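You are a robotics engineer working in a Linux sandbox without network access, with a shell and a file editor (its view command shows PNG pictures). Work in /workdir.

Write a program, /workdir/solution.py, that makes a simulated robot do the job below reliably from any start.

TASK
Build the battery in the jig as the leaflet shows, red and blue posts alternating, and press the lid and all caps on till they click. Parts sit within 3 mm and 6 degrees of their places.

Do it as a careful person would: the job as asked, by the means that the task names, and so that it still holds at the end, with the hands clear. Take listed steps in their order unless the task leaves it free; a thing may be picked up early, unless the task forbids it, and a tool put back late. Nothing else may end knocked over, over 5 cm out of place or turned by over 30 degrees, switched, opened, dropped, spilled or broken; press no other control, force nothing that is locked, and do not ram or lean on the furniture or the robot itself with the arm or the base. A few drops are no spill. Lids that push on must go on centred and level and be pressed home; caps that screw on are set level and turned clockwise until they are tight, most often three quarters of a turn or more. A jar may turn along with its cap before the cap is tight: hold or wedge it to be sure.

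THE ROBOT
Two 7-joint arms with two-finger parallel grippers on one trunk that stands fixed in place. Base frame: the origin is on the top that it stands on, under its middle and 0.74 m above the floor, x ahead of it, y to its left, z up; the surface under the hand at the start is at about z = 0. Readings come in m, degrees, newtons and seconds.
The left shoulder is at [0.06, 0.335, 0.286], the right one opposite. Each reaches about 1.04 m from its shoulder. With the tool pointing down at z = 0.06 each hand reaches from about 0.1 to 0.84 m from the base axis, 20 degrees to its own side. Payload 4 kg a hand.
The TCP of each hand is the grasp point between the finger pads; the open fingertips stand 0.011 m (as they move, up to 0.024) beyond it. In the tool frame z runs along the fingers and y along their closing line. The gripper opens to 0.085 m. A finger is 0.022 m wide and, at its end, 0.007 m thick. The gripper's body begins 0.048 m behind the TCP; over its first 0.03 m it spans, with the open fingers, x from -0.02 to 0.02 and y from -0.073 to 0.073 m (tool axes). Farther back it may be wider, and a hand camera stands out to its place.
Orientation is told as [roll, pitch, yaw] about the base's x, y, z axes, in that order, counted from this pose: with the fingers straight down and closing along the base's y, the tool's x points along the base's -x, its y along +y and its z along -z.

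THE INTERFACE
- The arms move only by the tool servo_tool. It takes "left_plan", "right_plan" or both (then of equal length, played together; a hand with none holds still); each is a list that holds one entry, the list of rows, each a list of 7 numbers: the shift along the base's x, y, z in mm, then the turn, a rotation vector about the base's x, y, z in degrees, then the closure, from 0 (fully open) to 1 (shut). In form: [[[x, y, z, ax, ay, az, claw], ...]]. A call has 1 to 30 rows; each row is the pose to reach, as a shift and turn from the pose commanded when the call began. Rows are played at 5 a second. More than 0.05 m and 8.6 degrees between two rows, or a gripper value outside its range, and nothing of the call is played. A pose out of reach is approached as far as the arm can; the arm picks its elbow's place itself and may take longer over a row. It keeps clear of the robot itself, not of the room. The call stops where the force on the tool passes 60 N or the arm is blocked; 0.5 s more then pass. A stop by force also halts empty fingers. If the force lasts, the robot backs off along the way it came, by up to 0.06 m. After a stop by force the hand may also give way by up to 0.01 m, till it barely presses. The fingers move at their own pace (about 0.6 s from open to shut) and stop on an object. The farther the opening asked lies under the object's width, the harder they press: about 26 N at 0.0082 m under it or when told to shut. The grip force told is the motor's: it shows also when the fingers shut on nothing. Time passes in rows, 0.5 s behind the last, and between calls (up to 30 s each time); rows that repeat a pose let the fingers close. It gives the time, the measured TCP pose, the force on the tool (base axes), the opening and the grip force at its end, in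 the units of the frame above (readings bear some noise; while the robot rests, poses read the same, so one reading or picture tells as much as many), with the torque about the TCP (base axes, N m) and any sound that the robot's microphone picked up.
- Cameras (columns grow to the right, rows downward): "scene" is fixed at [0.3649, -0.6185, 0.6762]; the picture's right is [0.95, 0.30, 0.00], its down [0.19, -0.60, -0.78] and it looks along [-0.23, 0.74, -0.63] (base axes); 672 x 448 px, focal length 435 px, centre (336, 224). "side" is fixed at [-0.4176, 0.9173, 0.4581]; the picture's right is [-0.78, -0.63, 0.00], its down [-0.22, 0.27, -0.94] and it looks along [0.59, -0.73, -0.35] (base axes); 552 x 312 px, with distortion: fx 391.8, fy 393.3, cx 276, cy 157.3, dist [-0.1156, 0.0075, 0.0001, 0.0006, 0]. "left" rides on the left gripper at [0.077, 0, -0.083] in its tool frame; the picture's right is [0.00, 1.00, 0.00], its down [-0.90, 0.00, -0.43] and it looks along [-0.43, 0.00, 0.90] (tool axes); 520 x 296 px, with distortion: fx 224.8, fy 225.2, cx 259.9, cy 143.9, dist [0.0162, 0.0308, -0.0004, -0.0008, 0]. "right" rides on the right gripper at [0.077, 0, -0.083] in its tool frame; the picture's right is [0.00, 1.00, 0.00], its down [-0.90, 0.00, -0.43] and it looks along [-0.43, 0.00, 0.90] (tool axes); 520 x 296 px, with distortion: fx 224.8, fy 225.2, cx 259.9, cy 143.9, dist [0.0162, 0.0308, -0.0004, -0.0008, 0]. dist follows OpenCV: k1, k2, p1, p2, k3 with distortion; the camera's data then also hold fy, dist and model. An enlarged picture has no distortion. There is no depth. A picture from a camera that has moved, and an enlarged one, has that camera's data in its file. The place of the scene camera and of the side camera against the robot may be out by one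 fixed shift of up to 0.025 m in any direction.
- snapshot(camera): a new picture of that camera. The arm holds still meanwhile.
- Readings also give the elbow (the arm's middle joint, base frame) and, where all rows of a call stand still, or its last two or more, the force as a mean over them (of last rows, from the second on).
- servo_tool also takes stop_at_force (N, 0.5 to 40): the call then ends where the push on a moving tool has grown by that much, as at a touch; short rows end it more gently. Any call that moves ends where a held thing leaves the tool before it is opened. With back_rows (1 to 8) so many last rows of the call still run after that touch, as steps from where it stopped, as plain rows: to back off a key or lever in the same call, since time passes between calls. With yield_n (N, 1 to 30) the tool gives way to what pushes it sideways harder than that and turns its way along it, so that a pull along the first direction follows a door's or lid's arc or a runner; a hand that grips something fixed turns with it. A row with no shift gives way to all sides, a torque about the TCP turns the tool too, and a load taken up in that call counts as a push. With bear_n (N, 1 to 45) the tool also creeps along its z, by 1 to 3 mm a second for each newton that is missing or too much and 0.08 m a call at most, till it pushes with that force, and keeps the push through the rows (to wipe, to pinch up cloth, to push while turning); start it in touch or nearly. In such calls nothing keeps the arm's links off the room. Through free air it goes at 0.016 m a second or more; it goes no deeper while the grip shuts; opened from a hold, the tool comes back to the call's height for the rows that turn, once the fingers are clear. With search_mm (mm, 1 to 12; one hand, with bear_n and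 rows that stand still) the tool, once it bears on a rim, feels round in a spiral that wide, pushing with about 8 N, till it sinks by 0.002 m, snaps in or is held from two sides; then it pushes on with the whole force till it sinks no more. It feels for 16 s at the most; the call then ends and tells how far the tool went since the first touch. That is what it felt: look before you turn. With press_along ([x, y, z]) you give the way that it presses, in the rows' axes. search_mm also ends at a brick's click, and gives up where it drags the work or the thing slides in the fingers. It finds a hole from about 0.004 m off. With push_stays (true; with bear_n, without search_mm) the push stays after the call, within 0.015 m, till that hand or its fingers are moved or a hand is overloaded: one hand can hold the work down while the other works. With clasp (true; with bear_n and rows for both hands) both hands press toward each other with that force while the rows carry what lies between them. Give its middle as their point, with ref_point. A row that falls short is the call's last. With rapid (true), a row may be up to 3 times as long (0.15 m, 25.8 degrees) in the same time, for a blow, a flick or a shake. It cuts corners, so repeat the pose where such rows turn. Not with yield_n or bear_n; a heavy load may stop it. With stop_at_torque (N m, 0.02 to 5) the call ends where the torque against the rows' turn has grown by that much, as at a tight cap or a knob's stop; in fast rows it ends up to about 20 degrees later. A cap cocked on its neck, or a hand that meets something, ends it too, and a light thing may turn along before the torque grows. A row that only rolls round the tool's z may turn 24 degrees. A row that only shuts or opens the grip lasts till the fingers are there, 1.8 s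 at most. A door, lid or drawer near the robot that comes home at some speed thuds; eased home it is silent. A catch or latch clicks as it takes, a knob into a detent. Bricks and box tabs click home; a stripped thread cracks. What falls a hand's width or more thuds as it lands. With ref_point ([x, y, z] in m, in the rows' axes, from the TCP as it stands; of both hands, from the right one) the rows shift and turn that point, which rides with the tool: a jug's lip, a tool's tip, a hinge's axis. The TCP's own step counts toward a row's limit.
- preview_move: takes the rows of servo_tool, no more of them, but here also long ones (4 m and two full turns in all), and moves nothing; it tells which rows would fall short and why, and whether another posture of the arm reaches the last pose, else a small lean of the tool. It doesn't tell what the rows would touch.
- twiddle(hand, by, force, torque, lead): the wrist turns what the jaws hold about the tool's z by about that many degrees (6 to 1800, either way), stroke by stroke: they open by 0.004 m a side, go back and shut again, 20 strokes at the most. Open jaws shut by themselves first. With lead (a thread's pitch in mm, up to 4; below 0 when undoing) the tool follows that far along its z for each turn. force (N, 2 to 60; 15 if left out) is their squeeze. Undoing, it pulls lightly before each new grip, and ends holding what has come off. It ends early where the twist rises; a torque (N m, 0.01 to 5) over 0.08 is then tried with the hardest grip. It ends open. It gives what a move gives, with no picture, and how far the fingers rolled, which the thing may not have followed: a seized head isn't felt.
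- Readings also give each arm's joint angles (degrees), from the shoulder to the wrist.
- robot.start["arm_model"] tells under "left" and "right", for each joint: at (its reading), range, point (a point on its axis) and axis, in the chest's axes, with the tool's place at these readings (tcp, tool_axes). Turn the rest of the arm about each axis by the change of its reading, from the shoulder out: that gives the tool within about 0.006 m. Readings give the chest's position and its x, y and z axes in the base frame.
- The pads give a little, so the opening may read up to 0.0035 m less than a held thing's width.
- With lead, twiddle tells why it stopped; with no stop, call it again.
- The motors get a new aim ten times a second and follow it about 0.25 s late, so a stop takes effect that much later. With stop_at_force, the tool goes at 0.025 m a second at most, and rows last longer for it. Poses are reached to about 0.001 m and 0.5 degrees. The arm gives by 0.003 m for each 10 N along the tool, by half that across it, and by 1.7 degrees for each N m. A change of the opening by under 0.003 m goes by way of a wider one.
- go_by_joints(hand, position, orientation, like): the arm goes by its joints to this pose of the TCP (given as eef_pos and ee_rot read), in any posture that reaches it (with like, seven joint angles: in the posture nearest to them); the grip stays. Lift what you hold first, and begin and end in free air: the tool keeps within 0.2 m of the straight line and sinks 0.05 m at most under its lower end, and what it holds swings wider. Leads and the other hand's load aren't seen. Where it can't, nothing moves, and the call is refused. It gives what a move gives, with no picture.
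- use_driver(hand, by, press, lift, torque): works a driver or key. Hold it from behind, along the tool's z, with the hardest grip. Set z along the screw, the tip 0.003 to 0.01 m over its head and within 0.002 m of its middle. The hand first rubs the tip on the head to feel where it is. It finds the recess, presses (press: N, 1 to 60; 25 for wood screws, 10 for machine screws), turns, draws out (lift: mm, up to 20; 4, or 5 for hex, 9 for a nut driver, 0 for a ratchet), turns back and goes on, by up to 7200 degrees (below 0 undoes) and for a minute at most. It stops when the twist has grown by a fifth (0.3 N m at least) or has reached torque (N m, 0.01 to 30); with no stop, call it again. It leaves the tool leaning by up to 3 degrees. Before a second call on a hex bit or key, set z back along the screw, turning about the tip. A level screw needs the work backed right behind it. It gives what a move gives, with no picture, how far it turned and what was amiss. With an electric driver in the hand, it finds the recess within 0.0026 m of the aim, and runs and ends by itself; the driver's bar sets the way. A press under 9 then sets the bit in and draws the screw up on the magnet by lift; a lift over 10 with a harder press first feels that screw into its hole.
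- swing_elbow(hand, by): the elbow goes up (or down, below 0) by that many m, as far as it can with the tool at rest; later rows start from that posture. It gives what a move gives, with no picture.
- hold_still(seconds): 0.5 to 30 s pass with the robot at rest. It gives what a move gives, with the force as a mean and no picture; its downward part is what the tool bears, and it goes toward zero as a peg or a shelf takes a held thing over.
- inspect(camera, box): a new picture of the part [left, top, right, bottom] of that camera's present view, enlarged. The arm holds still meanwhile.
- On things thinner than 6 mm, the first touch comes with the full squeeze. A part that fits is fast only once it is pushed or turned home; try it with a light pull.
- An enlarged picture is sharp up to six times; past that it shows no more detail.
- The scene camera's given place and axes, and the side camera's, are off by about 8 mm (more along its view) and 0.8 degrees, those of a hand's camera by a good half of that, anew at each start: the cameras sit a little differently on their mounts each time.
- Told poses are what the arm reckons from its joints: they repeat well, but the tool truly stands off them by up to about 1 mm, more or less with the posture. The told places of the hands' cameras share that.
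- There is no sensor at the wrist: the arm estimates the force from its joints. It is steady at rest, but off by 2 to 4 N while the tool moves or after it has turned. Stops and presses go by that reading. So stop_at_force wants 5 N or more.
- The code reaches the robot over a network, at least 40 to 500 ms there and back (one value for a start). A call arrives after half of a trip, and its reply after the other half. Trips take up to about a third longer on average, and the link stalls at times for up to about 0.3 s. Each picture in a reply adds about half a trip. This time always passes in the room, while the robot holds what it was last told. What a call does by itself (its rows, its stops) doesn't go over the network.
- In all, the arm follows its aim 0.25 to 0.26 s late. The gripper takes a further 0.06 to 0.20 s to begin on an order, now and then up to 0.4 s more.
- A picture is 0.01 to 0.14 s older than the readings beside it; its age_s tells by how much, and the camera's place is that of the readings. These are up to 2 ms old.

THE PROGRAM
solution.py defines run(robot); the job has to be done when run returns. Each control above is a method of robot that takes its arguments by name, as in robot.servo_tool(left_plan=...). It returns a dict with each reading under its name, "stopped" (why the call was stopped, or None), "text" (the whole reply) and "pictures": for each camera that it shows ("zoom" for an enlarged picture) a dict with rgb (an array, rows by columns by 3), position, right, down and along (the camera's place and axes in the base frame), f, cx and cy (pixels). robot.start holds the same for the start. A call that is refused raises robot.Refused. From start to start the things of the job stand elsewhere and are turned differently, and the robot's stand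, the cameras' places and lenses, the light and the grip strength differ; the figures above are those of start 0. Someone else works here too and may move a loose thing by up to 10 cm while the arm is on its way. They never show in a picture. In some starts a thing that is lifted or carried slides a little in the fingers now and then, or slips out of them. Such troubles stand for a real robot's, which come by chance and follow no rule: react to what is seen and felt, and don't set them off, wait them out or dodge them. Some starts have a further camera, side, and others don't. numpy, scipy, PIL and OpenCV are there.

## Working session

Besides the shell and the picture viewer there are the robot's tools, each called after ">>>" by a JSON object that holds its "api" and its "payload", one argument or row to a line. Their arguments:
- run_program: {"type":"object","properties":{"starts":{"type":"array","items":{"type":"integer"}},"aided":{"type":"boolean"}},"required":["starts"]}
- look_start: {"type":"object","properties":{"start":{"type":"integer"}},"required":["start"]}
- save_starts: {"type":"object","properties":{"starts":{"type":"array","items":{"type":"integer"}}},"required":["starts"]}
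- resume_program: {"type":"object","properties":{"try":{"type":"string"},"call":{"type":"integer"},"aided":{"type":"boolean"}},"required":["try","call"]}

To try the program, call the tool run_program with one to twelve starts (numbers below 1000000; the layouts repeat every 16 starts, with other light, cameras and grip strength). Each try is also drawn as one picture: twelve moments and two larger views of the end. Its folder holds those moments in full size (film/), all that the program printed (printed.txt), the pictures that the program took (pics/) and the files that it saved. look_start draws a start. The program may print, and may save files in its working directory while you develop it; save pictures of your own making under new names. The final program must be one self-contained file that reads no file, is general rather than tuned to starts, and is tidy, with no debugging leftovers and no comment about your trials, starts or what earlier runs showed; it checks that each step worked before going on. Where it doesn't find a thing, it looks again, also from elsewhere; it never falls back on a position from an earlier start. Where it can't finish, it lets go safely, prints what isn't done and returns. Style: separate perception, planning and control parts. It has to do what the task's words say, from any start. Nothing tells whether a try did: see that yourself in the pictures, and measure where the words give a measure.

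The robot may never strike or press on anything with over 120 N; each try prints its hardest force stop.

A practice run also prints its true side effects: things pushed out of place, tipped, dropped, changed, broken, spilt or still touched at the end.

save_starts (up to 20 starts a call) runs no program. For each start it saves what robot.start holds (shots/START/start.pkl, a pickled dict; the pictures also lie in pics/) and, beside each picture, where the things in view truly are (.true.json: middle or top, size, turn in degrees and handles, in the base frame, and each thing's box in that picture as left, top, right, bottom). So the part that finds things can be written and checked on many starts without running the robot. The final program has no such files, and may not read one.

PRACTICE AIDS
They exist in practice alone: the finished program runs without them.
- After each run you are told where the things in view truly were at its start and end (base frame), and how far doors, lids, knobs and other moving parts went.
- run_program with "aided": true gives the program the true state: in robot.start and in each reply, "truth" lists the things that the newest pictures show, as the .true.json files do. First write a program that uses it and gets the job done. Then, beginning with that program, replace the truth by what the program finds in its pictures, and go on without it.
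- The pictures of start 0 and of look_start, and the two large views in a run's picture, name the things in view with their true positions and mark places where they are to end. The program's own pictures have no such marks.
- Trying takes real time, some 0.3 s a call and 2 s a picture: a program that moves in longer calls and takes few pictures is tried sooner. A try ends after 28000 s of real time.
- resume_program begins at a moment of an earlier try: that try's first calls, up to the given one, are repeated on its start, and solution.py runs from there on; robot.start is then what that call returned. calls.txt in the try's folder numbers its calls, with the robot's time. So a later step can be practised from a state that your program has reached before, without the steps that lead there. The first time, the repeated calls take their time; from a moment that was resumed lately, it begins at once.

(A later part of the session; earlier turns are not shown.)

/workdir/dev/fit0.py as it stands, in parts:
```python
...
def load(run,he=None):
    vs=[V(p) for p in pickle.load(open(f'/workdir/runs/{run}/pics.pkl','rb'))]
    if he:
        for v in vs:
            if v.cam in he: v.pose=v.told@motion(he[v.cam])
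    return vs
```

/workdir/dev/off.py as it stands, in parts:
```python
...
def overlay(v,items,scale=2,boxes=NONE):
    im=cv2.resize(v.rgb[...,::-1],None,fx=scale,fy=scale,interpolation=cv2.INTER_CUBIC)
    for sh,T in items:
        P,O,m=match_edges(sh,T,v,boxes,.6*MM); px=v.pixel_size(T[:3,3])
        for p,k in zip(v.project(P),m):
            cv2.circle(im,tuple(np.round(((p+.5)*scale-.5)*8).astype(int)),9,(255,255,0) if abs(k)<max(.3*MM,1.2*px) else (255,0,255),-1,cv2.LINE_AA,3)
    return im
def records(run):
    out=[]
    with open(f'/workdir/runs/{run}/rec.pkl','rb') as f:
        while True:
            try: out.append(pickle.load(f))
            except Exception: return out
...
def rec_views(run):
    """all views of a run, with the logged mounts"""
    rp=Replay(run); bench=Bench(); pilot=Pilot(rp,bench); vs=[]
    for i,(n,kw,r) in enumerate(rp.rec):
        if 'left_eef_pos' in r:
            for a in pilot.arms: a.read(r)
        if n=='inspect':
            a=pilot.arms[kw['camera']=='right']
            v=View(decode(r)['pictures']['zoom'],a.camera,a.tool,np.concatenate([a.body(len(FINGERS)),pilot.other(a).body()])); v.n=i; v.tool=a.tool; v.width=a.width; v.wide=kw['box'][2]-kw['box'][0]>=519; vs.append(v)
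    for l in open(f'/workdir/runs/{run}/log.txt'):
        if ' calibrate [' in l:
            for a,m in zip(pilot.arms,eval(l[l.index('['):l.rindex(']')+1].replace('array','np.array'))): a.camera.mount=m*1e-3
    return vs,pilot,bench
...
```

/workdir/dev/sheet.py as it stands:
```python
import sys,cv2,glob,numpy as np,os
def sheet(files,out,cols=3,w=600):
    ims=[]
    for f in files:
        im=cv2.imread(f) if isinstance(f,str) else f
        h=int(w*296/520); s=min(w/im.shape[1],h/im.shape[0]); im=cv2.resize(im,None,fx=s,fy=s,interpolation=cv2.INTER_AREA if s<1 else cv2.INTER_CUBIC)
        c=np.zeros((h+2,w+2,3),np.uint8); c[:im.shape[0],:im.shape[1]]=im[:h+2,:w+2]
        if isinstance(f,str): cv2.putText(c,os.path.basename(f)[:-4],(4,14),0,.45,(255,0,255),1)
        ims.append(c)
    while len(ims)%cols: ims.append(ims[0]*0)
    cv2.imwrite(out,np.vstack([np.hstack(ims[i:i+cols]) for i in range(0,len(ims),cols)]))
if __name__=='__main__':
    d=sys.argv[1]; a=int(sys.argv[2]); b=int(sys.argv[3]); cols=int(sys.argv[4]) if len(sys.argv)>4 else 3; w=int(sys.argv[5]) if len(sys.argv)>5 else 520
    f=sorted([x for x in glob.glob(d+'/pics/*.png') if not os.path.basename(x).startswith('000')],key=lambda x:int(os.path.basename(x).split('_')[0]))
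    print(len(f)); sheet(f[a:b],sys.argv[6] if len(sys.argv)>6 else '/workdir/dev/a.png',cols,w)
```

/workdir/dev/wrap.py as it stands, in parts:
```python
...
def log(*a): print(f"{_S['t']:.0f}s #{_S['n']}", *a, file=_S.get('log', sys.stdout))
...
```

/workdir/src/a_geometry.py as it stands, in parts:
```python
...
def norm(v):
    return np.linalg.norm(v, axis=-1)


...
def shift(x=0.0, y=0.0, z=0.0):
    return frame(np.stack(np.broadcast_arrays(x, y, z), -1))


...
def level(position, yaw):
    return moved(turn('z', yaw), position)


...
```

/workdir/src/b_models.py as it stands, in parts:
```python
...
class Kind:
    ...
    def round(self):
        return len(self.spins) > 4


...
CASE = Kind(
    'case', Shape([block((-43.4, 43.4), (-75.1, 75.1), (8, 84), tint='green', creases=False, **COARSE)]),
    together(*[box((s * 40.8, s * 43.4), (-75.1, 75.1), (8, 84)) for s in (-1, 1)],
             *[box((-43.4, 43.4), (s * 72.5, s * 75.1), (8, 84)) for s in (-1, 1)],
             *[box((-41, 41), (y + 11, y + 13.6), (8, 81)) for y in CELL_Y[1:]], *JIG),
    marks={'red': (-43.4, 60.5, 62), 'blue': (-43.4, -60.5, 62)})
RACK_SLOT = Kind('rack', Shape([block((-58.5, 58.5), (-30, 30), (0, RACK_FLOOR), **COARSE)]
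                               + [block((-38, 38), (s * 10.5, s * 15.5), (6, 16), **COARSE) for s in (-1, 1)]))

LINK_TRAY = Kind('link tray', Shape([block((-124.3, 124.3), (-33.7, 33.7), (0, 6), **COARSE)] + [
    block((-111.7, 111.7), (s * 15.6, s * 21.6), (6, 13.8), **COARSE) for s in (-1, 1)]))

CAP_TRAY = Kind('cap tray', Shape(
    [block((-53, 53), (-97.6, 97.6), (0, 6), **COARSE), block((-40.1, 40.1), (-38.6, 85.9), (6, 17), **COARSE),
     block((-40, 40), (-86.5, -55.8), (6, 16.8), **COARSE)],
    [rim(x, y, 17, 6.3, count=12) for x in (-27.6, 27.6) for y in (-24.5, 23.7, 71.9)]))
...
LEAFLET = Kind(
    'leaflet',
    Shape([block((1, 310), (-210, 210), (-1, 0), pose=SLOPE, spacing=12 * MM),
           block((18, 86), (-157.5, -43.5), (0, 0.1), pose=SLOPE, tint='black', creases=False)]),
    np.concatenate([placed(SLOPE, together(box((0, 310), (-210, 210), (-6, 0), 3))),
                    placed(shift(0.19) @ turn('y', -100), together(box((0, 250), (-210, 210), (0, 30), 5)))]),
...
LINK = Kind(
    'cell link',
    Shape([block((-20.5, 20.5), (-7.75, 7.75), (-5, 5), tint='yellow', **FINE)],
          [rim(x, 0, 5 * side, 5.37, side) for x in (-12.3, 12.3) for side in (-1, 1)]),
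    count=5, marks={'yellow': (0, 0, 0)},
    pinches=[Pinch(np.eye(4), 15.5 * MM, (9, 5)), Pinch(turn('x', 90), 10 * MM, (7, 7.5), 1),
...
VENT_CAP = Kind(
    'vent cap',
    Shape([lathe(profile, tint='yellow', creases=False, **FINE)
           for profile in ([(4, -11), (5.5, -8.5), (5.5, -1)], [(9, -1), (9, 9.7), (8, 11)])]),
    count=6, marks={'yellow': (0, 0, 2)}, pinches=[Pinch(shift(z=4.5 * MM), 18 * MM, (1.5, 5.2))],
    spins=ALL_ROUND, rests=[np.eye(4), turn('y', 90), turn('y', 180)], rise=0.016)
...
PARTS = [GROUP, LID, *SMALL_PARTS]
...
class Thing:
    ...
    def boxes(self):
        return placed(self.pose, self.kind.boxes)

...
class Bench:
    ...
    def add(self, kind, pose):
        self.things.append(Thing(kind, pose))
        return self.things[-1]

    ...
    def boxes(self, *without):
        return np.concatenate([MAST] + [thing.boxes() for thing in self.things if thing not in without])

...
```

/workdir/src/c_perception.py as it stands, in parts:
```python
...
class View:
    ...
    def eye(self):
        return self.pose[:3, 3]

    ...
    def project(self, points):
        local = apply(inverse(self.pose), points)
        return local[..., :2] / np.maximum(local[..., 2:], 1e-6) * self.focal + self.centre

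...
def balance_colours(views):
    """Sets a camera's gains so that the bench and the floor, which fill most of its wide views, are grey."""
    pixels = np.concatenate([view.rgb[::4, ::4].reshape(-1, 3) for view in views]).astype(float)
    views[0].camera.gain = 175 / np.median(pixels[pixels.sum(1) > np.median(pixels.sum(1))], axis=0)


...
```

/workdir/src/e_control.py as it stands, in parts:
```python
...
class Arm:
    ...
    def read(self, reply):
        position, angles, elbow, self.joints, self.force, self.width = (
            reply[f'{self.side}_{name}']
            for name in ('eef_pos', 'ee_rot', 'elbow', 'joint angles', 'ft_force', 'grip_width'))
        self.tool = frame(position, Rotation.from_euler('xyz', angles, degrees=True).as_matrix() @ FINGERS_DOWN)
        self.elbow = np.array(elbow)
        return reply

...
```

>>> {"api": "run_program", "payload": {
  "starts": [1,2,3,5,7,9,10,14],
  "aided": true
}}

```text
start 1: the program ran to its end; ended at 192 s after 160 calls; force stops 0; side effects: none; picture: runs/012_start1/film.png
truly, at the start (base frame, m): plate group middle [0.17, 0.41, 0.05], turned -90.0 degrees; plate group middle [0.17, 0.362, 0.05], turned -90.0 degrees; plate group middle [0.17, 0.314, 0.05], turned -90.0 degrees; plate group middle [0.17, 0.266, 0.05], turned -90.0 degrees; plate group middle [0.17, 0.218, 0.05], turned -90.0 degrees; plate group middle [0.17, 0.17, 0.05], turned -90.0 degrees; cell link middle [0.286, -0.135, 0.012], turned -90.0 degrees; cell link middle [0.169, -0.219, 0.005], turned -176.0 degrees; cell link middle [0.479, -0.245, 0.005], turned 63.0 degrees; cell link middle [0.197, -0.311, 0.005], turned 133.0 degrees; cell link middle [0.058, -0.093, 0.005], turned 15.0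 degrees; battery lid middle [0.27, -0.335, 0.02], turned -90.0 degrees; vent cap middle [0.163, -0.132, 0.014], turned -86.0 degrees; vent cap middle [0.112, -0.235, 0.011], turned -117.0 degrees; vent cap middle [0.03, -0.463, 0.011], turned 153.0 degrees; vent cap middle [0.197, -0.255, 0.011], turned 175.0 degrees
truly, at the end (base frame, m): plate group middle [0.17, 0.41, 0.05], turned -90.0 degrees; plate group middle [0.17, 0.362, 0.05], turned -90.0 degrees; plate group middle [0.17, 0.314, 0.05], turned -90.0 degrees; plate group middle [0.17, 0.266, 0.05], turned -90.0 degrees; plate group middle [0.17, 0.218, 0.05], turned -90.0 degrees; plate group middle [0.17, 0.17, 0.05], turned -90.0 degrees; cell link middle [0.286, -0.135, 0.012], turned -90.0 degrees; cell link middle [0.169, -0.219, 0.005], turned -176.0 degrees; cell link middle [0.479, -0.245, 0.005], turned 63.0 degrees; cell link middle [0.197, -0.311, 0.005], turned 133.0 degrees; cell link middle [0.058, -0.093, 0.005], turned 15.0 degrees; battery lid middle [0.27, -0.335, 0.02], turned -90.0 degrees; vent cap middle [0.163, -0.132, 0.014], turned -86.0 degrees; vent cap middle [0.112, -0.235, 0.011], turned -117.0 degrees; vent cap middle [0.03, -0.463, 0.011], turned 153.0 degrees; vent cap middle [0.197, -0.255, 0.011], turned 175.0 degrees

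start 2: the program ran to its end; ended at 218 s after 146 calls; force stops 0; side effects: none; picture: runs/012_start2/film.png
truly, at the start (base frame, m): plate group middle [0.17, 0.56, 0.05], turned -90.0 degrees; plate group middle [0.17, 0.512, 0.05], turned -90.0 degrees; plate group middle [0.17, 0.464, 0.05], turned -90.0 degrees; plate group middle [0.17, 0.416, 0.05], turned -90.0 degrees; plate group middle [0.17, 0.368, 0.05], turned -90.0 degrees; plate group middle [0.17, 0.32, 0.05], turned -90.0 degrees; cell link middle [0.09, 0.103, 0.005], turned 57.0 degrees; cell link middle [0.008, -0.261, 0.005], turned 2.0 degrees; cell link middle [0.223, 0.03, 0.005], turned 164.0 degrees; cell link middle [0.31, -0.282, 0.005], turned -173.0 degrees; cell link middle [0.058, 0.245, 0.005], turned 164.0 degrees; battery lid middle [0.289, -0.154, 0.02], turned -87.0 degrees; vent cap middle [0.201, -0.13, 0.009], turned -89.0 degrees; vent cap middle [0.128, 0.003, 0.017], turned -15.0 degrees; vent cap middle [0.098, 0.046, 0.011], turned -139.0 degrees; vent cap middle [0.313, 0.115, 0.011], turned 100.0 degrees
truly, at the end (base frame, m): plate group middle [0.17, 0.56, 0.05], turned -90.0 degrees; plate group middle [0.17, 0.512, 0.05], turned -90.0 degrees; plate group middle [0.17, 0.464, 0.05], turned -90.0 degrees; plate group middle [0.17, 0.416, 0.05], turned -90.0 degrees; plate group middle [0.17, 0.368, 0.05], turned -90.0 degrees; plate group middle [0.17, 0.32, 0.05], turned -90.0 degrees; cell link middle [0.09, 0.103, 0.005], turned 57.0 degrees; cell link middle [0.008, -0.261, 0.005], turned 2.0 degrees; cell link middle [0.223, 0.03, 0.005], turned 164.0 degrees; cell link middle [0.31, -0.282, 0.005], turned -173.0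 degrees; cell link middle [0.058, 0.245, 0.005], turned 164.0 degrees; battery lid middle [0.289, -0.154, 0.02], turned -87.0 degrees; vent cap middle [0.201, -0.13, 0.009], turned -89.0 degrees; vent cap middle [0.128, 0.003, 0.017], turned -15.0 degrees; vent cap middle [0.098, 0.046, 0.011], turned -139.0 degrees; vent cap middle [0.313, 0.115, 0.011], turned 100.0 degrees

start 3: the program ran to its end; ended at 208 s after 161 calls; force stops 0; side effects: none; picture: runs/012_start3/film.png
truly, at the start (base frame, m): plate group middle [0.17, 0.31, 0.05], turned -90.0 degrees; plate group middle [0.17, 0.262, 0.05], turned -90.0 degrees; plate group middle [0.17, 0.214, 0.05], turned -90.0 degrees; plate group middle [0.17, 0.166, 0.05], turned -90.0 degrees; plate group middle [0.17, 0.118, 0.05], turned -90.0 degrees; plate group middle [0.17, 0.07, 0.05], turned -90.0 degrees; cell link middle [0.016, -0.223, 0.005], turned 172.0 degrees; cell link middle [0.154, 0.031, 0.005], turned 1.0 degrees; cell link middle [0.255, -0.581, 0.005], turned -89.0 degrees; cell link middle [0.289, 0.054, 0.005], turned 147.0 degrees; cell link middle [0.101, -0.086, 0.005], turned 72.0 degrees; battery lid middle [0.371, -0.459, 0.02], turned -177.0 degrees; vent cap middle [0.179, -0.304, 0.017], turned -3.0 degrees; vent cap middle [0.086, -0.193, 0.011], turned -81.0 degrees; vent cap middle [0.019, -0.566, 0.011], turned -28.0 degrees; vent cap middle [0.09, -0.152, 0.011], turned -127.0 degrees
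truly, at the end (base frame, m): plate group middle [0.17, 0.31, 0.05], turned -90.0 degrees; plate group middle [0.17, 0.262, 0.05], turned -90.0 degrees; plate group middle [0.17, 0.214, 0.05], turned -90.0 degrees; plate group middle [0.17, 0.166, 0.05], turned -90.0 degrees; plate group middle [0.17, 0.118, 0.05], turned -90.0 degrees; plate group middle [0.17, 0.07, 0.05], turned -90.0 degrees; cell link middle [0.016, -0.223, 0.005], turned 172.0 degrees; cell link middle [0.154, 0.031, 0.005], turned 1.0 degrees; cell link middle [0.255, -0.581, 0.005], turned -89.0 degrees; cell link middle [0.289, 0.054, 0.005], turned 147.0 degrees; cell link middle [0.101, -0.086, 0.005], turned 72.0 degrees; battery lid middle [0.371, -0.459, 0.02], turned -177.0 degrees; vent cap middle [0.179, -0.304, 0.017], turned -3.0 degrees; vent cap middle [0.086, -0.193, 0.011], turned -81.0 degrees; vent cap middle [0.019, -0.566, 0.011], turned -28.0 degrees; vent cap middle [0.09, -0.152, 0.011], turned -127.0 degrees

start 5: the program ran to its end; ended at 169 s after 159 calls; force stops 0; side effects: none; picture: runs/012_start5/film.png
truly, at the start (base frame, m): plate group middle [0.17, 0.31, 0.05], turned -90.0 degrees; plate group middle [0.17, 0.262, 0.05], turned -90.0 degrees; plate group middle [0.17, 0.214, 0.05], turned -90.0 degrees; plate group middle [0.17, 0.166, 0.05], turned -90.0 degrees; plate group middle [0.17, 0.118, 0.05], turned -90.0 degrees; plate group middle [0.17, 0.07, 0.05], turned -90.0 degrees; cell link middle [0.272, -0.439, 0.005], turned 88.0 degrees; cell link middle [0.065, -0.154, 0.005], turned -82.0 degrees; cell link middle [0.037, -0.587, 0.005], turned -106.0 degrees; cell link middle [0.217, -0.469, 0.005],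 turned -54.0 degrees; cell link middle [0.225, -0.353, 0.005], turned 59.0 degrees; battery lid middle [0.408, -0.42, 0.02], turned 88.0 degrees; vent cap middle [0.072, -0.019, 0.011], turned 26.0 degrees; vent cap middle [0.33, -0.192, 0.011], turned -107.0 degrees; vent cap middle [0.335, -0.148, 0.011], turned -19.0 degrees; vent cap middle [0.389, -0.277, 0.011], turned 56.0 degrees
truly, at the end (base frame, m): plate group middle [0.17, 0.31, 0.05], turned -90.0 degrees; plate group middle [0.17, 0.262, 0.05], turned -90.0 degrees; plate group middle [0.17, 0.214, 0.05], turned -90.0 degrees; plate group middle [0.17, 0.166, 0.05], turned -90.0 degrees; plate group middle [0.17, 0.118, 0.05], turned -90.0 degrees; plate group middle [0.17, 0.07, 0.05], turned -90.0 degrees; cell link middle [0.272, -0.439, 0.005], turned 88.0 degrees; cell link middle [0.065, -0.154, 0.005], turned -82.0 degrees; cell link middle [0.037, -0.587, 0.005], turned -106.0 degrees; cell link middle [0.217, -0.469, 0.005], turned -54.0 degrees; cell link middle [0.225, -0.353, 0.005], turned 59.0 degrees; battery lid middle [0.408, -0.42, 0.02], turned 88.0 degrees; vent cap middle [0.072, -0.019, 0.011], turned 26.0 degrees; vent cap middle [0.33, -0.192, 0.011], turned -107.0 degrees; vent cap middle [0.335, -0.148, 0.011], turned -19.0 degrees; vent cap middle [0.389, -0.277, 0.011], turned 56.0 degrees

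start 7: the program ran to its end; ended at 180 s after 150 calls; force stops 0; side effects: none; picture: runs/012_start7/film.png
truly, at the start (base frame, m): plate group middle [0.17, 0.21, 0.05], turned -90.0 degrees; plate group middle [0.17, 0.162, 0.05], turned -90.0 degrees; plate group middle [0.17, 0.114, 0.05], turned -90.0 degrees; plate group middle [0.17, 0.066, 0.05], turned -90.0 degrees; plate group middle [0.17, 0.018, 0.05], turned -90.0 degrees; plate group middle [0.17, -0.03, 0.05], turned -90.0 degrees; cell link middle [0.19, -0.576, 0.005], turned 109.0 degrees; cell link middle [0.116, -0.094, 0.01], turned -57.0 degrees; cell link middle [0.315, -0.281, 0.005], turned -79.0 degrees; cell link middle [0.052, -0.183, 0.005], turned -2.0 degrees; cell link middle [0.202, -0.491, 0.005], turned -90.0 degrees; battery lid middle [0.275, -0.522, 0.02], turned -88.0 degrees; vent cap middle [0.088, -0.252, 0.011], turned -155.0 degrees; vent cap middle [0.048, -0.691, 0.011], turned -89.0 degrees; vent cap middle [0.102, -0.416, 0.011], turned -148.0 degrees; vent cap middle [0.436, -0.515, 0.011], turned -85.0 degrees
truly, at the end (base frame, m): plate group middle [0.17, 0.21, 0.05], turned -90.0 degrees; plate group middle [0.17, 0.162, 0.05], turned -90.0 degrees; plate group middle [0.17, 0.114, 0.05], turned -90.0 degrees; plate group middle [0.17, 0.066, 0.05], turned -90.0 degrees; plate group middle [0.17, 0.018, 0.05], turned -90.0 degrees; plate group middle [0.17, -0.03, 0.05], turned -90.0 degrees; cell link middle [0.19, -0.576, 0.005], turned 109.0 degrees; cell link middle [0.116, -0.094, 0.01], turned -57.0 degrees; cell link middle [0.315, -0.281, 0.005], turned -79.0 degrees; cell link middle [0.052, -0.183, 0.005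], turned -2.0 degrees; cell link middle [0.202, -0.491, 0.005], turned -90.0 degrees; battery lid middle [0.275, -0.522, 0.02], turned -88.0 degrees; vent cap middle [0.088, -0.252, 0.011], turned -155.0 degrees; vent cap middle [0.048, -0.691, 0.011], turned -89.0 degrees; vent cap middle [0.102, -0.416, 0.011], turned -148.0 degrees; vent cap middle [0.436, -0.515, 0.011], turned -85.0 degrees

start 9: the program ran to its end; ended at 242 s after 153 calls; force stops 0; side effects: none; picture: runs/012_start9/film.png
truly, at the start (base frame, m): plate group middle [0.17, 0.31, 0.05], turned -90.0 degrees; plate group middle [0.17, 0.262, 0.05], turned -90.0 degrees; plate group middle [0.17, 0.214, 0.05], turned -90.0 degrees; plate group middle [0.17, 0.166, 0.05], turned -90.0 degrees; plate group middle [0.17, 0.118, 0.05], turned -90.0 degrees; plate group middle [0.17, 0.07, 0.05], turned -90.0 degrees; cell link middle [0.144, -0.225, 0.008], turned 172.0 degrees; cell link middle [0.307, 0.057, 0.005], turned -12.0 degrees; cell link middle [0.042, -0.127, 0.005], turned -58.0 degrees; cell link middle [0.225, -0.232, 0.008], turned 178.0 degrees; cell link middle [0.32, -0.098, 0.005], turned -60.0 degrees; battery lid middle [0.348, -0.52, 0.02], turned 120.0 degrees; vent cap middle [0.281, -0.163, 0.011], turned 149.0 degrees; vent cap middle [0.024, -0.461, 0.011], turned 4.0 degrees; vent cap middle [0.347, -0.232, 0.011], turned 98.0 degrees; vent cap middle [0.139, -0.307, 0.017], turned 99.0 degrees
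truly, at the end (base frame, m): plate group middle [0.17, 0.31, 0.05], turned -90.0 degrees; plate group middle [0.17, 0.262, 0.05], turned -90.0 degrees; plate group middle [0.17, 0.214, 0.05], turned -90.0 degrees; plate group middle [0.17, 0.166, 0.05], turned -90.0 degrees; plate group middle [0.17, 0.118, 0.05], turned -90.0 degrees; plate group middle [0.17, 0.07, 0.05], turned -90.0 degrees; cell link middle [0.144, -0.225, 0.008], turned 172.0 degrees; cell link middle [0.307, 0.057, 0.005], turned -12.0 degrees; cell link middle [0.042, -0.127, 0.005], turned -58.0 degrees; cell link middle [0.225, -0.232, 0.008], turned 178.0 degrees; cell link middle [0.32, -0.098, 0.005], turned -60.0 degrees; battery lid middle [0.348, -0.52, 0.02], turned 120.0 degrees; vent cap middle [0.281, -0.163, 0.011], turned 149.0 degrees; vent cap middle [0.024, -0.461, 0.011], turned 4.0 degrees; vent cap middle [0.347, -0.232, 0.011], turned 98.0 degrees; vent cap middle [0.139, -0.307, 0.017], turned 99.0 degrees

start 10: the program ran to its end; ended at 175 s after 153 calls; force stops 0; side effects: none; picture: runs/012_start10/film.png
truly, at the start (base frame, m): plate group middle [0.17, 0.21, 0.05], turned -90.0 degrees; plate group middle [0.17, 0.162, 0.05], turned -90.0 degrees; plate group middle [0.17, 0.114, 0.05], turned -90.0 degrees; plate group middle [0.17, 0.066, 0.05], turned -90.0 degrees; plate group middle [0.17, 0.018, 0.05], turned -90.0 degrees; plate group middle [0.17, -0.03, 0.05], turned -90.0 degrees; cell link middle [0.31, -0.273, 0.005], turned -35.0 degrees; cell link middle [0.178, -0.083, 0.01], turned 83.0 degrees; cell link middle [0.241, -0.483, 0.005], turned -132.0 degrees; cell link middle [0.012, -0.63, 0.005], turned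 -28.0 degrees; cell link middle [0.014, -0.164, 0.005], turned 144.0 degrees; battery lid middle [0.274, -0.669, 0.02], turned 88.0 degrees; vent cap middle [0.095, -0.196, 0.011], turned 13.0 degrees; vent cap middle [0.232, -0.55, 0.011], turned -139.0 degrees; vent cap middle [0.089, -0.267, 0.011], turned 98.0 degrees; vent cap middle [0.322, -0.324, 0.011], turned -34.0 degrees
truly, at the end (base frame, m): plate group middle [0.17, 0.21, 0.05], turned -90.0 degrees; plate group middle [0.17, 0.162, 0.05], turned -90.0 degrees; plate group middle [0.17, 0.114, 0.05], turned -90.0 degrees; plate group middle [0.17, 0.066, 0.05], turned -90.0 degrees; plate group middle [0.17, 0.018, 0.05], turned -90.0 degrees; plate group middle [0.17, -0.03, 0.05], turned -90.0 degrees; cell link middle [0.31, -0.273, 0.005], turned -35.0 degrees; cell link middle [0.178, -0.083, 0.01], turned 83.0 degrees; cell link middle [0.241, -0.483, 0.005], turned -132.0 degrees; cell link middle [0.012, -0.63, 0.005], turned -28.0 degrees; cell link middle [0.014, -0.164, 0.005], turned 144.0 degrees; battery lid middle [0.274, -0.669, 0.02], turned 88.0 degrees; vent cap middle [0.095, -0.196, 0.011], turned 13.0 degrees; vent cap middle [0.232, -0.55, 0.011], turned -139.0 degrees; vent cap middle [0.089, -0.267, 0.011], turned 98.0 degrees; vent cap middle [0.322, -0.324, 0.011], turned -34.0 degrees

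start 14: the program ran to its end; ended at 200 s after 156 calls; force stops 0; side effects: none; picture: runs/012_start14/film.png
truly, at the start (base frame, m): plate group middle [0.17, 0.31, 0.05], turned -90.0 degrees; plate group middle [0.17, 0.262, 0.05], turned -90.0 degrees; plate group middle [0.17, 0.214, 0.05], turned -90.0 degrees; plate group middle [0.17, 0.166, 0.05], turned -90.0 degrees; plate group middle [0.17, 0.118, 0.05], turned -90.0 degrees; plate group middle [0.17, 0.07, 0.05], turned -90.0 degrees; cell link middle [0.307, -0.257, 0.013], turned 157.0 degrees; cell link middle [0.134, -0.066, 0.013], turned -90.0 degrees; cell link middle [0.369, -0.478, 0.005], turned 136.0 degrees; cell link middle [0.033, -0.086, 0.005], turned 55.0 degrees; cell link middle [0.087, -0.585, 0.005], turned -17.0 degrees; battery lid middle [0.269, -0.419, 0.02], turned -90.0 degrees; vent cap middle [0.302, -0.151, 0.011], turned -57.0 degrees; vent cap middle [0.086, -0.063, 0.011], turned 21.0 degrees; vent cap middle [0.018, -0.221, 0.011], turned -60.0 degrees; vent cap middle [0.157, -0.219, 0.009], turned -3.0 degrees
truly, at the end (base frame, m): plate group middle [0.17, 0.31, 0.05], turned -90.0 degrees; plate group middle [0.17, 0.262, 0.05], turned -90.0 degrees; plate group middle [0.17, 0.214, 0.05], turned -90.0 degrees; plate group middle [0.17, 0.166, 0.05], turned -90.0 degrees; plate group middle [0.17, 0.118, 0.05], turned -90.0 degrees; plate group middle [0.17, 0.07, 0.05], turned -90.0 degrees; cell link middle [0.307, -0.257, 0.013], turned 157.0 degrees; cell link middle [0.134, -0.066, 0.013], turned -90.0 degrees; cell link middle [0.369, -0.478, 0.005], turned 136.0 degrees; cell link middle [0.033, -0.086, 0.005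], turned 55.0 degrees; cell link middle [0.087, -0.585, 0.005], turned -17.0 degrees; battery lid middle [0.269, -0.419, 0.02], turned -90.0 degrees; vent cap middle [0.302, -0.151, 0.011], turned -57.0 degrees; vent cap middle [0.086, -0.063, 0.011], turned 21.0 degrees; vent cap middle [0.018, -0.221, 0.011], turned -60.0 degrees; vent cap middle [0.157, -0.219, 0.009], turned -3.0 degrees
```

```bash
cd /workdir && cat > dev/chk.py <<'E'
# survey check: found things against the truth in the recording
import sys,re,pickle,glob,numpy as np,collections
for d in sorted(glob.glob(f'/workdir/runs/{sys.argv[1]}*')):
    truth={}
    with open(d+'/rec.pkl','rb') as f:
        while True:
            try: n,k,r=pickle.load(f)
            except Exception: break
            for t in r.get('truth') or []:
                if 'middle' in t: truth[tuple(np.round(t['middle'],2))]=(t['name'],np.array(t['middle'])*1e3)
    L=open(d+'/log.txt').read(); adds=re.findall(r' add (.*?) \[(\S+) (\S+) (\S+) yaw (\S+) tilt (\S+)\]',L)
    c=collections.Counter(a[0] for a in adds); print(d[-11:],' '.join(f'{k[:6]}{v}' for k,v in c.items()),'min support',min(re.findall(r'find_small.*\] (\d\.\d\d)',L),default=0))
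    errs=[]
    for name,p in truth.values():
        if 'cap' in name or 'link' in name:
            a=min(adds,key=lambda a:np.linalg.norm(np.array(a[1:4],float)-p)); e=np.array(a[1:4],float)-p; errs.append(e); tilt=float(a[5])
            if np.abs(e).max()>1.9 or not(tilt<.5 or tilt>179.5 and 'link' in name): print('    ',name,p.round(),'->',a[0],e.round(1),'tilt',tilt)
    print('     median err',np.median(errs,0).round(1))
E
python3 dev/chk.py 012; grep -h "TROUBLE\|reply\|REFUSED" runs/012*/log.txt | cut -c1-200 | head
```

```text
/012_start1 case1 leafle1 plate 6 lid1 rack6 link t1 cap tr1 cell l5 vent c6 red te1 blue t1 min support 0.90
     median err nan
012_start10 case1 leafle1 plate 6 lid1 rack6 link t1 cap tr1 vent c4 cell l5 red te1 blue t1 min support 0.48
     median err nan
012_start14 case1 leafle1 plate 6 lid1 rack6 link t1 cap tr1 vent c6 cell l4 red te1 blue t1 min support 0.42
     median err nan
/012_start2 case1 leafle1 plate 6 lid1 rack6 link t1 cap tr1 vent c6 cell l5 red te1 blue t1 min support 0.86
     median err nan
/012_start3 case1 leafle1 plate 6 lid1 rack6 link t1 cap tr1 vent c6 cell l5 red te1 blue t1 min support 0.84
     median err nan
/012_start5 case1 leafle1 plate 6 lid1 rack6 link t1 cap tr1 cell l5 vent c6 red te1 blue t1 min support 0.91
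     median err nan
/012_start7 case1 leafle1 plate 6 lid1 rack6 link t1 cap tr1 vent c6 cell l4 red te1 blue t1 min support 0.55
     median err nan
/012_start9 case1 leafle1 plate 6 lid1 rack6 link t1 cap tr1 cell l5 vent c6 red te1 blue t1 min support 0.92
     median err nan
numpy/_core/fromnumeric.py:3860: RuntimeWarning: Mean of empty slice.
  return _methods._mean(a, axis=axis, dtype=dtype,
numpy/_core/_methods.py:144: RuntimeWarning: invalid value encountered in scalar divide
  ret = ret.dtype.type(ret / rcount)
```

```bash
cd /workdir && python3 - <<'E'
exec(open('/workdir/dev/off.py').read())
R=records('012_start10'); r=[x for x in R if x[0]=='snapshot'][12][2]; print(r['truth'][-1], len(r['truth']))
E
grep -h "find_small" runs/012_start{10,14,7}/log.txt | awk '$(NF-2)<0.85 || /none/' | cut -c1-170
```

```text
{'name': 'vent cap', 'centre': [0.322, -0.324, 0.011], 'size': [0.018, 0.018, 0.022], 'yaw': -34.0, 'tilt': 0, 'foot_top_z': [0.0, 0.022]} 16
179s #150 find_small yellow [ 180. -462.    9.] views [71, 79, 96] vent cap [176.8 -460.4 11.7 yaw 141.1 tilt 101.8] 0.82 cpu 0.5
```

```bash
cd /workdir && python3 - <<'E'
p='dev/chk.py'; s=open(p).read()
s=s.replace("if 'middle' in t: truth[tuple(np.round(t['middle'],2))]=(t['name'],np.array(t['middle'])*1e3)","truth[tuple(np.round(t['centre'],2))]=(t['name'],np.array(t['centre'])*1e3,t['tilt'])").replace("for name,p in","for name,p,tt in")
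s=s.replace("if np.abs(e).max()>1.9 or not(tilt<.5 or tilt>179.5 and 'link' in name): print('    ',name,p.round(),'->',a[0],e.round(1),'tilt',tilt)","if np.abs(e).max()>1.9 or min(abs(tilt-tt),abs(180-tilt-tt) if 'link' in name else 99)>3: print('    ',name,p.round(),tt,'->',a[0],e.round(1),'tilt',tilt)")
s=s.replace("print('     median err',np.median(errs,0).round(1))","print('     median err',np.median(errs,0).round(1),'tilts',[(n[:4],t) for n,p,t in truth.values() if t])\n    for l in re.findall(r'find_small.*\\] 0\\.[0-7]\\d',L): print('     ',l)")
open(p,'w').write(s)
E
python3 dev/chk.py 012 | cut -c1-170
```

```text
/012_start1 case1 leafle1 plate 6 lid1 rack6 link t1 cap tr1 cell l5 vent c6 red te1 blue t1 min support 0.90
     cell link [ 197. -311.    5.] 0 -> cell link [-2.   0.2  0. ] tilt 180.0
     vent cap [  30. -463.   11.] 0 -> vent cap [1.1 1.9 3.2] tilt 0.0
     vent cap [ 197. -255.   11.] 0 -> vent cap [-1.1  1.6  3. ] tilt 0.0
     median err [-1.  0.  0.] tilts [('cell', 22), ('vent', 152)]
012_start10 case1 leafle1 plate 6 lid1 rack6 link t1 cap tr1 vent c4 cell l5 red te1 blue t1 min support 0.48
     vent cap [  95. -196.   11.] 0 -> cell link [-82.3  31.5  -6. ] tilt 180.0
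     vent cap [  89. -267.   11.] 180 -> vent cap [-87.7   7.4   0. ] tilt 0.0
     median err [-0.3  0.4  0. ] tilts [('cell', 14), ('vent', 180)]
      find_small yellow [  95. -195.   14.] views [96, 121, 134] vent cap [94.3 -196.3 18.4 yaw -15.6 tilt 167.4] 0.48
012_start14 case1 leafle1 plate 6 lid1 rack6 link t1 cap tr1 vent c6 cell l4 red te1 blue t1 min support 0.42
     cell link [134. -66.  13.] 0 -> vent cap [-47.6   3.5  -2. ] tilt 0.0
     vent cap [ 157. -219.    9.] 90 -> vent cap [ 0.6 -2.1  0. ] tilt 90.0
     median err [-0.5  0.8  0. ] tilts [('cell', 24), ('vent', 90)]
      find_small yellow [135. -63.  24.] views [98, 105, 131] cell link [134.3 -66.0 13.5 yaw 89.7 tilt 63.2] 0.42
/012_start2 case1 leafle1 plate 6 lid1 rack6 link t1 cap tr1 vent c6 cell l5 red te1 blue t1 min support 0.86
     cell link [   8. -261.    5.] 0 -> cell link [-2.1 -2.2  0. ] tilt 180.0
     vent cap [128.   3.  17.] 0 -> vent cap [-0.5  0.   2.2] tilt 0.0
     median err [-1.  -0.4  0. ] tilts [('vent', 90), ('vent', 180)]
/012_start3 case1 leafle1 plate 6 lid1 rack6 link t1 cap tr1 vent c6 cell l5 red te1 blue t1 min support 0.84
     vent cap [ 179. -304.   17.] 0 -> vent cap [ 0.6 -0.2  2.2] tilt 0.0
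     vent cap [  86. -193.   11.] 0 -> vent cap [ 1.9 -0.2  0. ] tilt 0.0
     median err [ 0.7 -0.1  0. ] tilts [('cell', 180), ('vent', 180)]
/012_start5 case1 leafle1 plate 6 lid1 rack6 link t1 cap tr1 cell l5 vent c6 red te1 blue t1 min support 0.91
     median err [-0.1 -0.8  0. ] tilts []
/012_start7 case1 leafle1 plate 6 lid1 rack6 link t1 cap tr1 vent c6 cell l4 red te1 blue t1 min support 0.55
     cell link [ 315. -281.    5.] 0 -> leaflet [ 52.9 114.8  -5.4] tilt 0.0
     vent cap [  48. -691.   11.] 0 -> vent cap [-0.1  2.   0. ] tilt 0.0
     median err [-1.   1.5  0. ] tilts [('cell', 16)]
      find_small yellow [ 316. -280.    3.] views [128, 134, 138] cell link [312.5 -275.9 6.4 yaw -79.0 tilt 178.8] 0.55
/012_start9 case1 leafle1 plate 6 lid1 rack6 link t1 cap tr1 cell l5 vent c6 red te1 blue t1 min support 0.92
     median err [-0.3  0.3  0. ] tilts [('cell', 90), ('cell', 24)]
```

```bash
cd /workdir && cat >> dev/off.py <<'E'
KINDS={k.name:k for k in [CASE,RACK_SLOT,LINK_TRAY,CAP_TRAY,LEAFLET]+PARTS}
def loaded(run,fixed=('case','rack','link tray','cap tray','leaflet','lid','plate group')):
    import re
    vs,pilot,bench=rec_views(run)
    for a in pilot.arms: balance_colours([v for v in vs if v.wide and v.camera is a.camera][:9])
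    for a in re.findall(r' add (.*?) \[(\S+) (\S+) (\S+) yaw (\S+) tilt (\S+)\]',open(f'/workdir/runs/{run}/log.txt').read()):
        if a[0] in fixed: bench.add(KINDS[a[0]],level(np.array(a[1:4],float)*1e-3,float(a[4])))
    return {v.n:v for v in vs},pilot,bench
def crop(im,v,point,r=130,scale=2):
    c=np.clip(v.project(point)*scale,[r*1.75,r],np.array(im.shape[1::-1])-[r*1.75,r]).astype(int); w=int(r*1.75)
    im=im[c[1]-r:c[1]+r,c[0]-w:c[0]+w].copy(); cv2.putText(im,str(v.n),(4,20),0,.7,(255,0,255),2); return im
E
cat > dev/t2.py <<'E'
exec(open('/workdir/dev/off.py').read())
ims=[]
for run,ns,kind,pose in (('012_start10',(96,121,134),VENT_CAP,shift(.095,-.196,.011)),('012_start14',(98,105,131),LINK,level([.134,-.066,.013],90)),('012_start7',(128,134,138),LINK,level([.315,-.281,.005],-79))):
    vs,pilot,bench=loaded(run); R=records(run)
    for n in ns:
        v=vs[n]; side=R[n][1]['camera']; print(run,n,side,R[n][2][side+'_joint angles'],v.eye.round(2),[r[0][:5] for r in R[n-3:n]],R[n][1]['box'])
        ims.append(crop(overlay(v,[(kind.shape,pose)],2,bench.boxes()),v,pose[:3,3]))
sheet(ims,'dev/a.png',3,455)
E
python3 dev/t2.py; grep calibrate runs/012_start{7,10,1}/log.txt | cut -c1-220
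```

```text
runs/012_start7/log.txt:71s #68 calibrate [array([  3.64,   1.59,   0.79,  -2.18,  -0.48, -11.26]), array([ 1.63,  0.35, -0.2 , -2.03, -1.21,  2.39])] 
runs/012_start7/log.txt:179s #150 calibrate [array([ 3.64,  1.59,  0.79, -1.85, -0.23, -7.95]), array([ 1.63,  0.35, -0.2 , -5.08, -2.74, -3.13])] cpu 0.7
runs/012_start10/log.txt:63s #69 calibrate [array([-3.15,  1.04,  1.85, -2.3 ,  1.36, -3.99]), array([ 2.67, -3.32, -3.4 ,  0.85,  0.51, 15.3 ])] 
runs/012_start10/log.txt:174s #153 calibrate [array([-3.15,  1.04,  1.85, -0.92, -1.57,  3.06]), array([ 2.67, -3.32, -3.4 , -2.2 ,  4.15, 14.88])] cpu 0.6
runs/012_start1/log.txt:71s #69 calibrate [array([ 5.6 ,  1.85, -3.74, -5.03, -4.71,  6.83]), array([ 1.53, -7.18, -4.23, -1.85, -7.85,  3.11])] 
runs/012_start1/log.txt:192s #160 calibrate [array([ 5.6 ,  1.85, -3.74, -5.9 , -3.41, 10.34]), array([ 1.53, -7.18, -4.23, -1.62, -5.82,  5.8 ])] cpu 0.9Traceback (most recent call last):
  File "/workdir/dev/t2.py", line 6, in <module>
    v=vs[n]; side=R[n][1]['camera']; print(run,n,side,R[n][2][side+'_joint angles'],v.eye.round(2),[r[0][:5] for r in R[n-3:n]],R[n][1]['box'])
                                                      ~~~~~~~^^^^^^^^^^^^^^^^^^^^^^
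KeyError: 'right_joint angles'
```

View /workdir/dev/a.png

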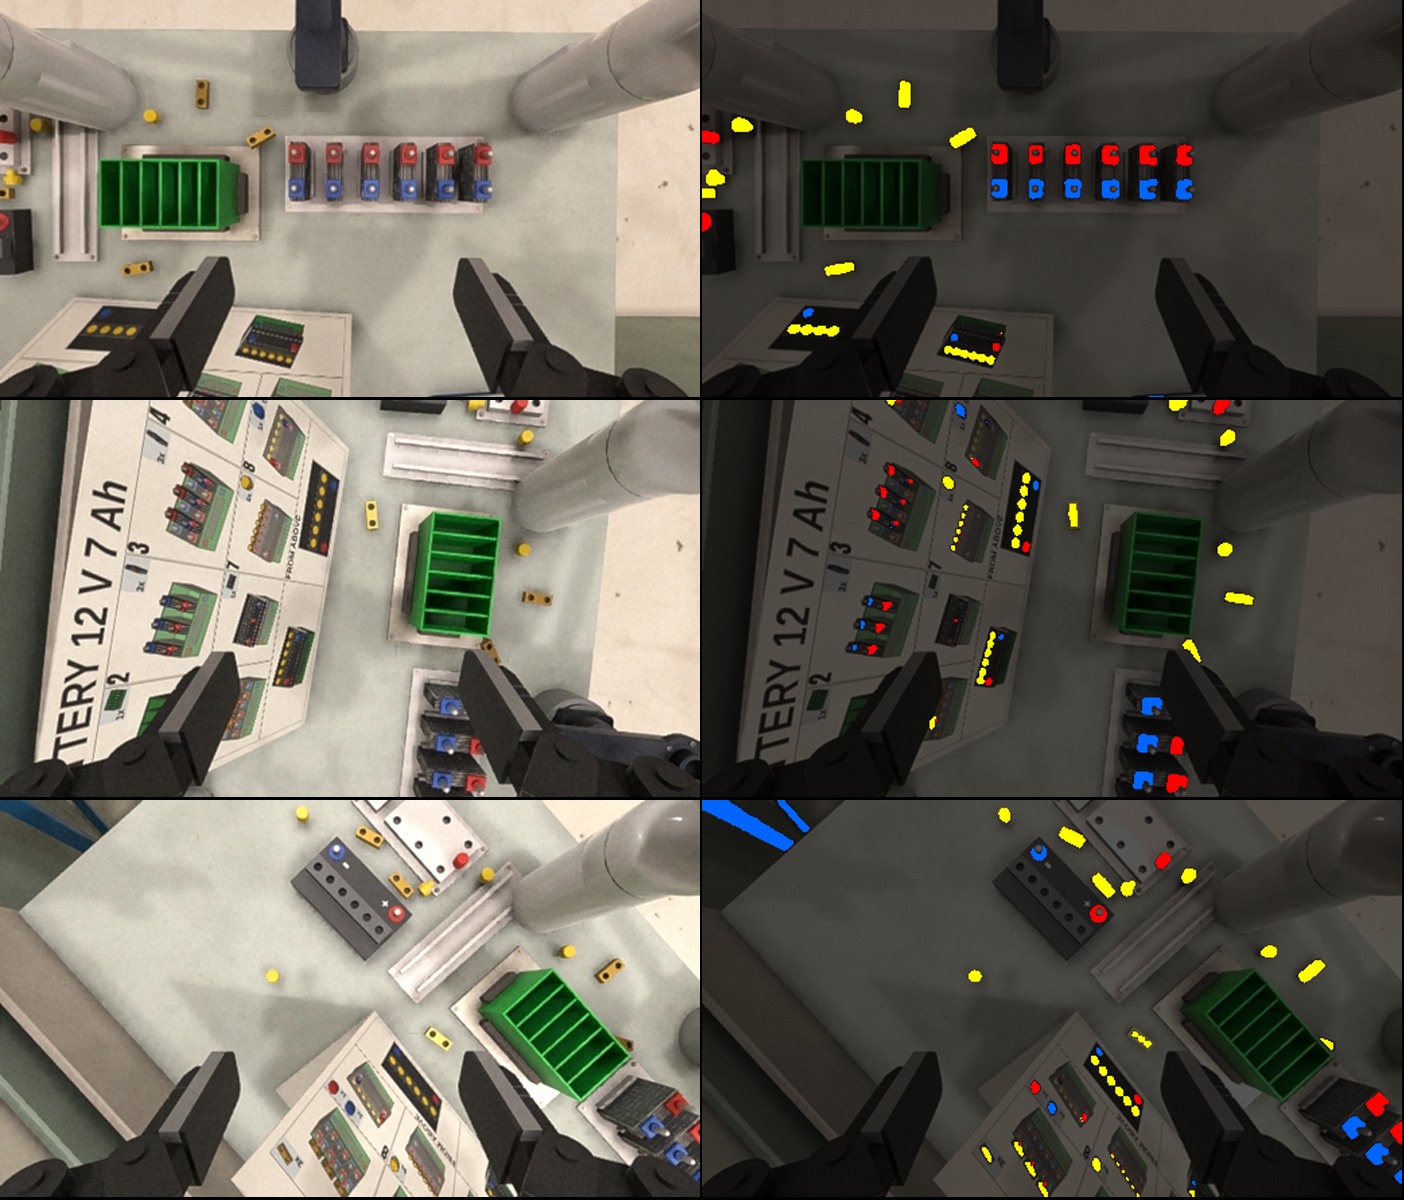

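```bash
cd /workdir && sed -i "s/R\[n\]\[2\]\[side+'_joint angles'\]/[r for r in R[:n] if side+'_joint angles' in r[2]][-1][2][side+'_joint angles']/" dev/t2.py && python3 dev/t2.py && cp dev/a.png dev/b.png
```

```text
012_start10 96 right [67.9, 13.9, -2.1, 121.7, 0.7, 44.5, -90.5] [ 0.25 -0.05  0.25] ['servo', 'swing', 'snaps'] [357, 87, 495, 166]
012_start10 121 right [62.5, 17.0, -29.9, 80.7, 8.6, 84.2, 81.6] [0.02 0.09 0.44] ['servo', 'swing', 'snaps'] [69, 74, 156, 123]
012_start10 134 right [38.1, 15.5, 32.9, 82.5, -8.4, 84.2, -81.3] [ 0.49 -0.3   0.44] ['servo', 'swing', 'snaps'] [391, 117, 478, 167]
012_start14 98 right [34.1, 20.1, 0.6, 119.9, -29.0, 54.1, 132.7] [ 0.21 -0.04  0.26] ['inspe', 'inspe', 'inspe'] [145, 60, 268, 129]
012_start14 105 right [66.7, 36.3, -18.4, 73.4, -1.4, 93.9, 150.2] [0.08 0.06 0.35] ['inspe', 'inspe', 'inspe'] [135, 70, 227, 122]
012_start14 131 left [63.7, 20.4, -27.5, 94.8, 10.3, 66.9, 20.5] [ 0.07 -0.16  0.34] ['inspe', 'inspe', 'inspe'] [206, 100, 293, 150]
012_start7 128 right [-21.8, 18.0, 13.6, 82.6, -27.4, 89.6, 113.6] [ 0.48 -0.4   0.46] ['inspe', 'servo', 'snaps'] [124, 81, 210, 130]
012_start7 134 right [24.5, 14.8, -4.3, 81.2, 1.0, 84.0, 89.2] [ 0.39 -0.06  0.43] ['inspe', 'servo', 'snaps'] [131, 97, 218, 146]
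012_start7 138 right [34.9, 15.7, -25.6, 121.4, 9.9, 44.7, 139.3] [ 0.17 -0.1   0.24] ['inspe', 'servo', 'snaps'] [0, 45, 162, 138]
```

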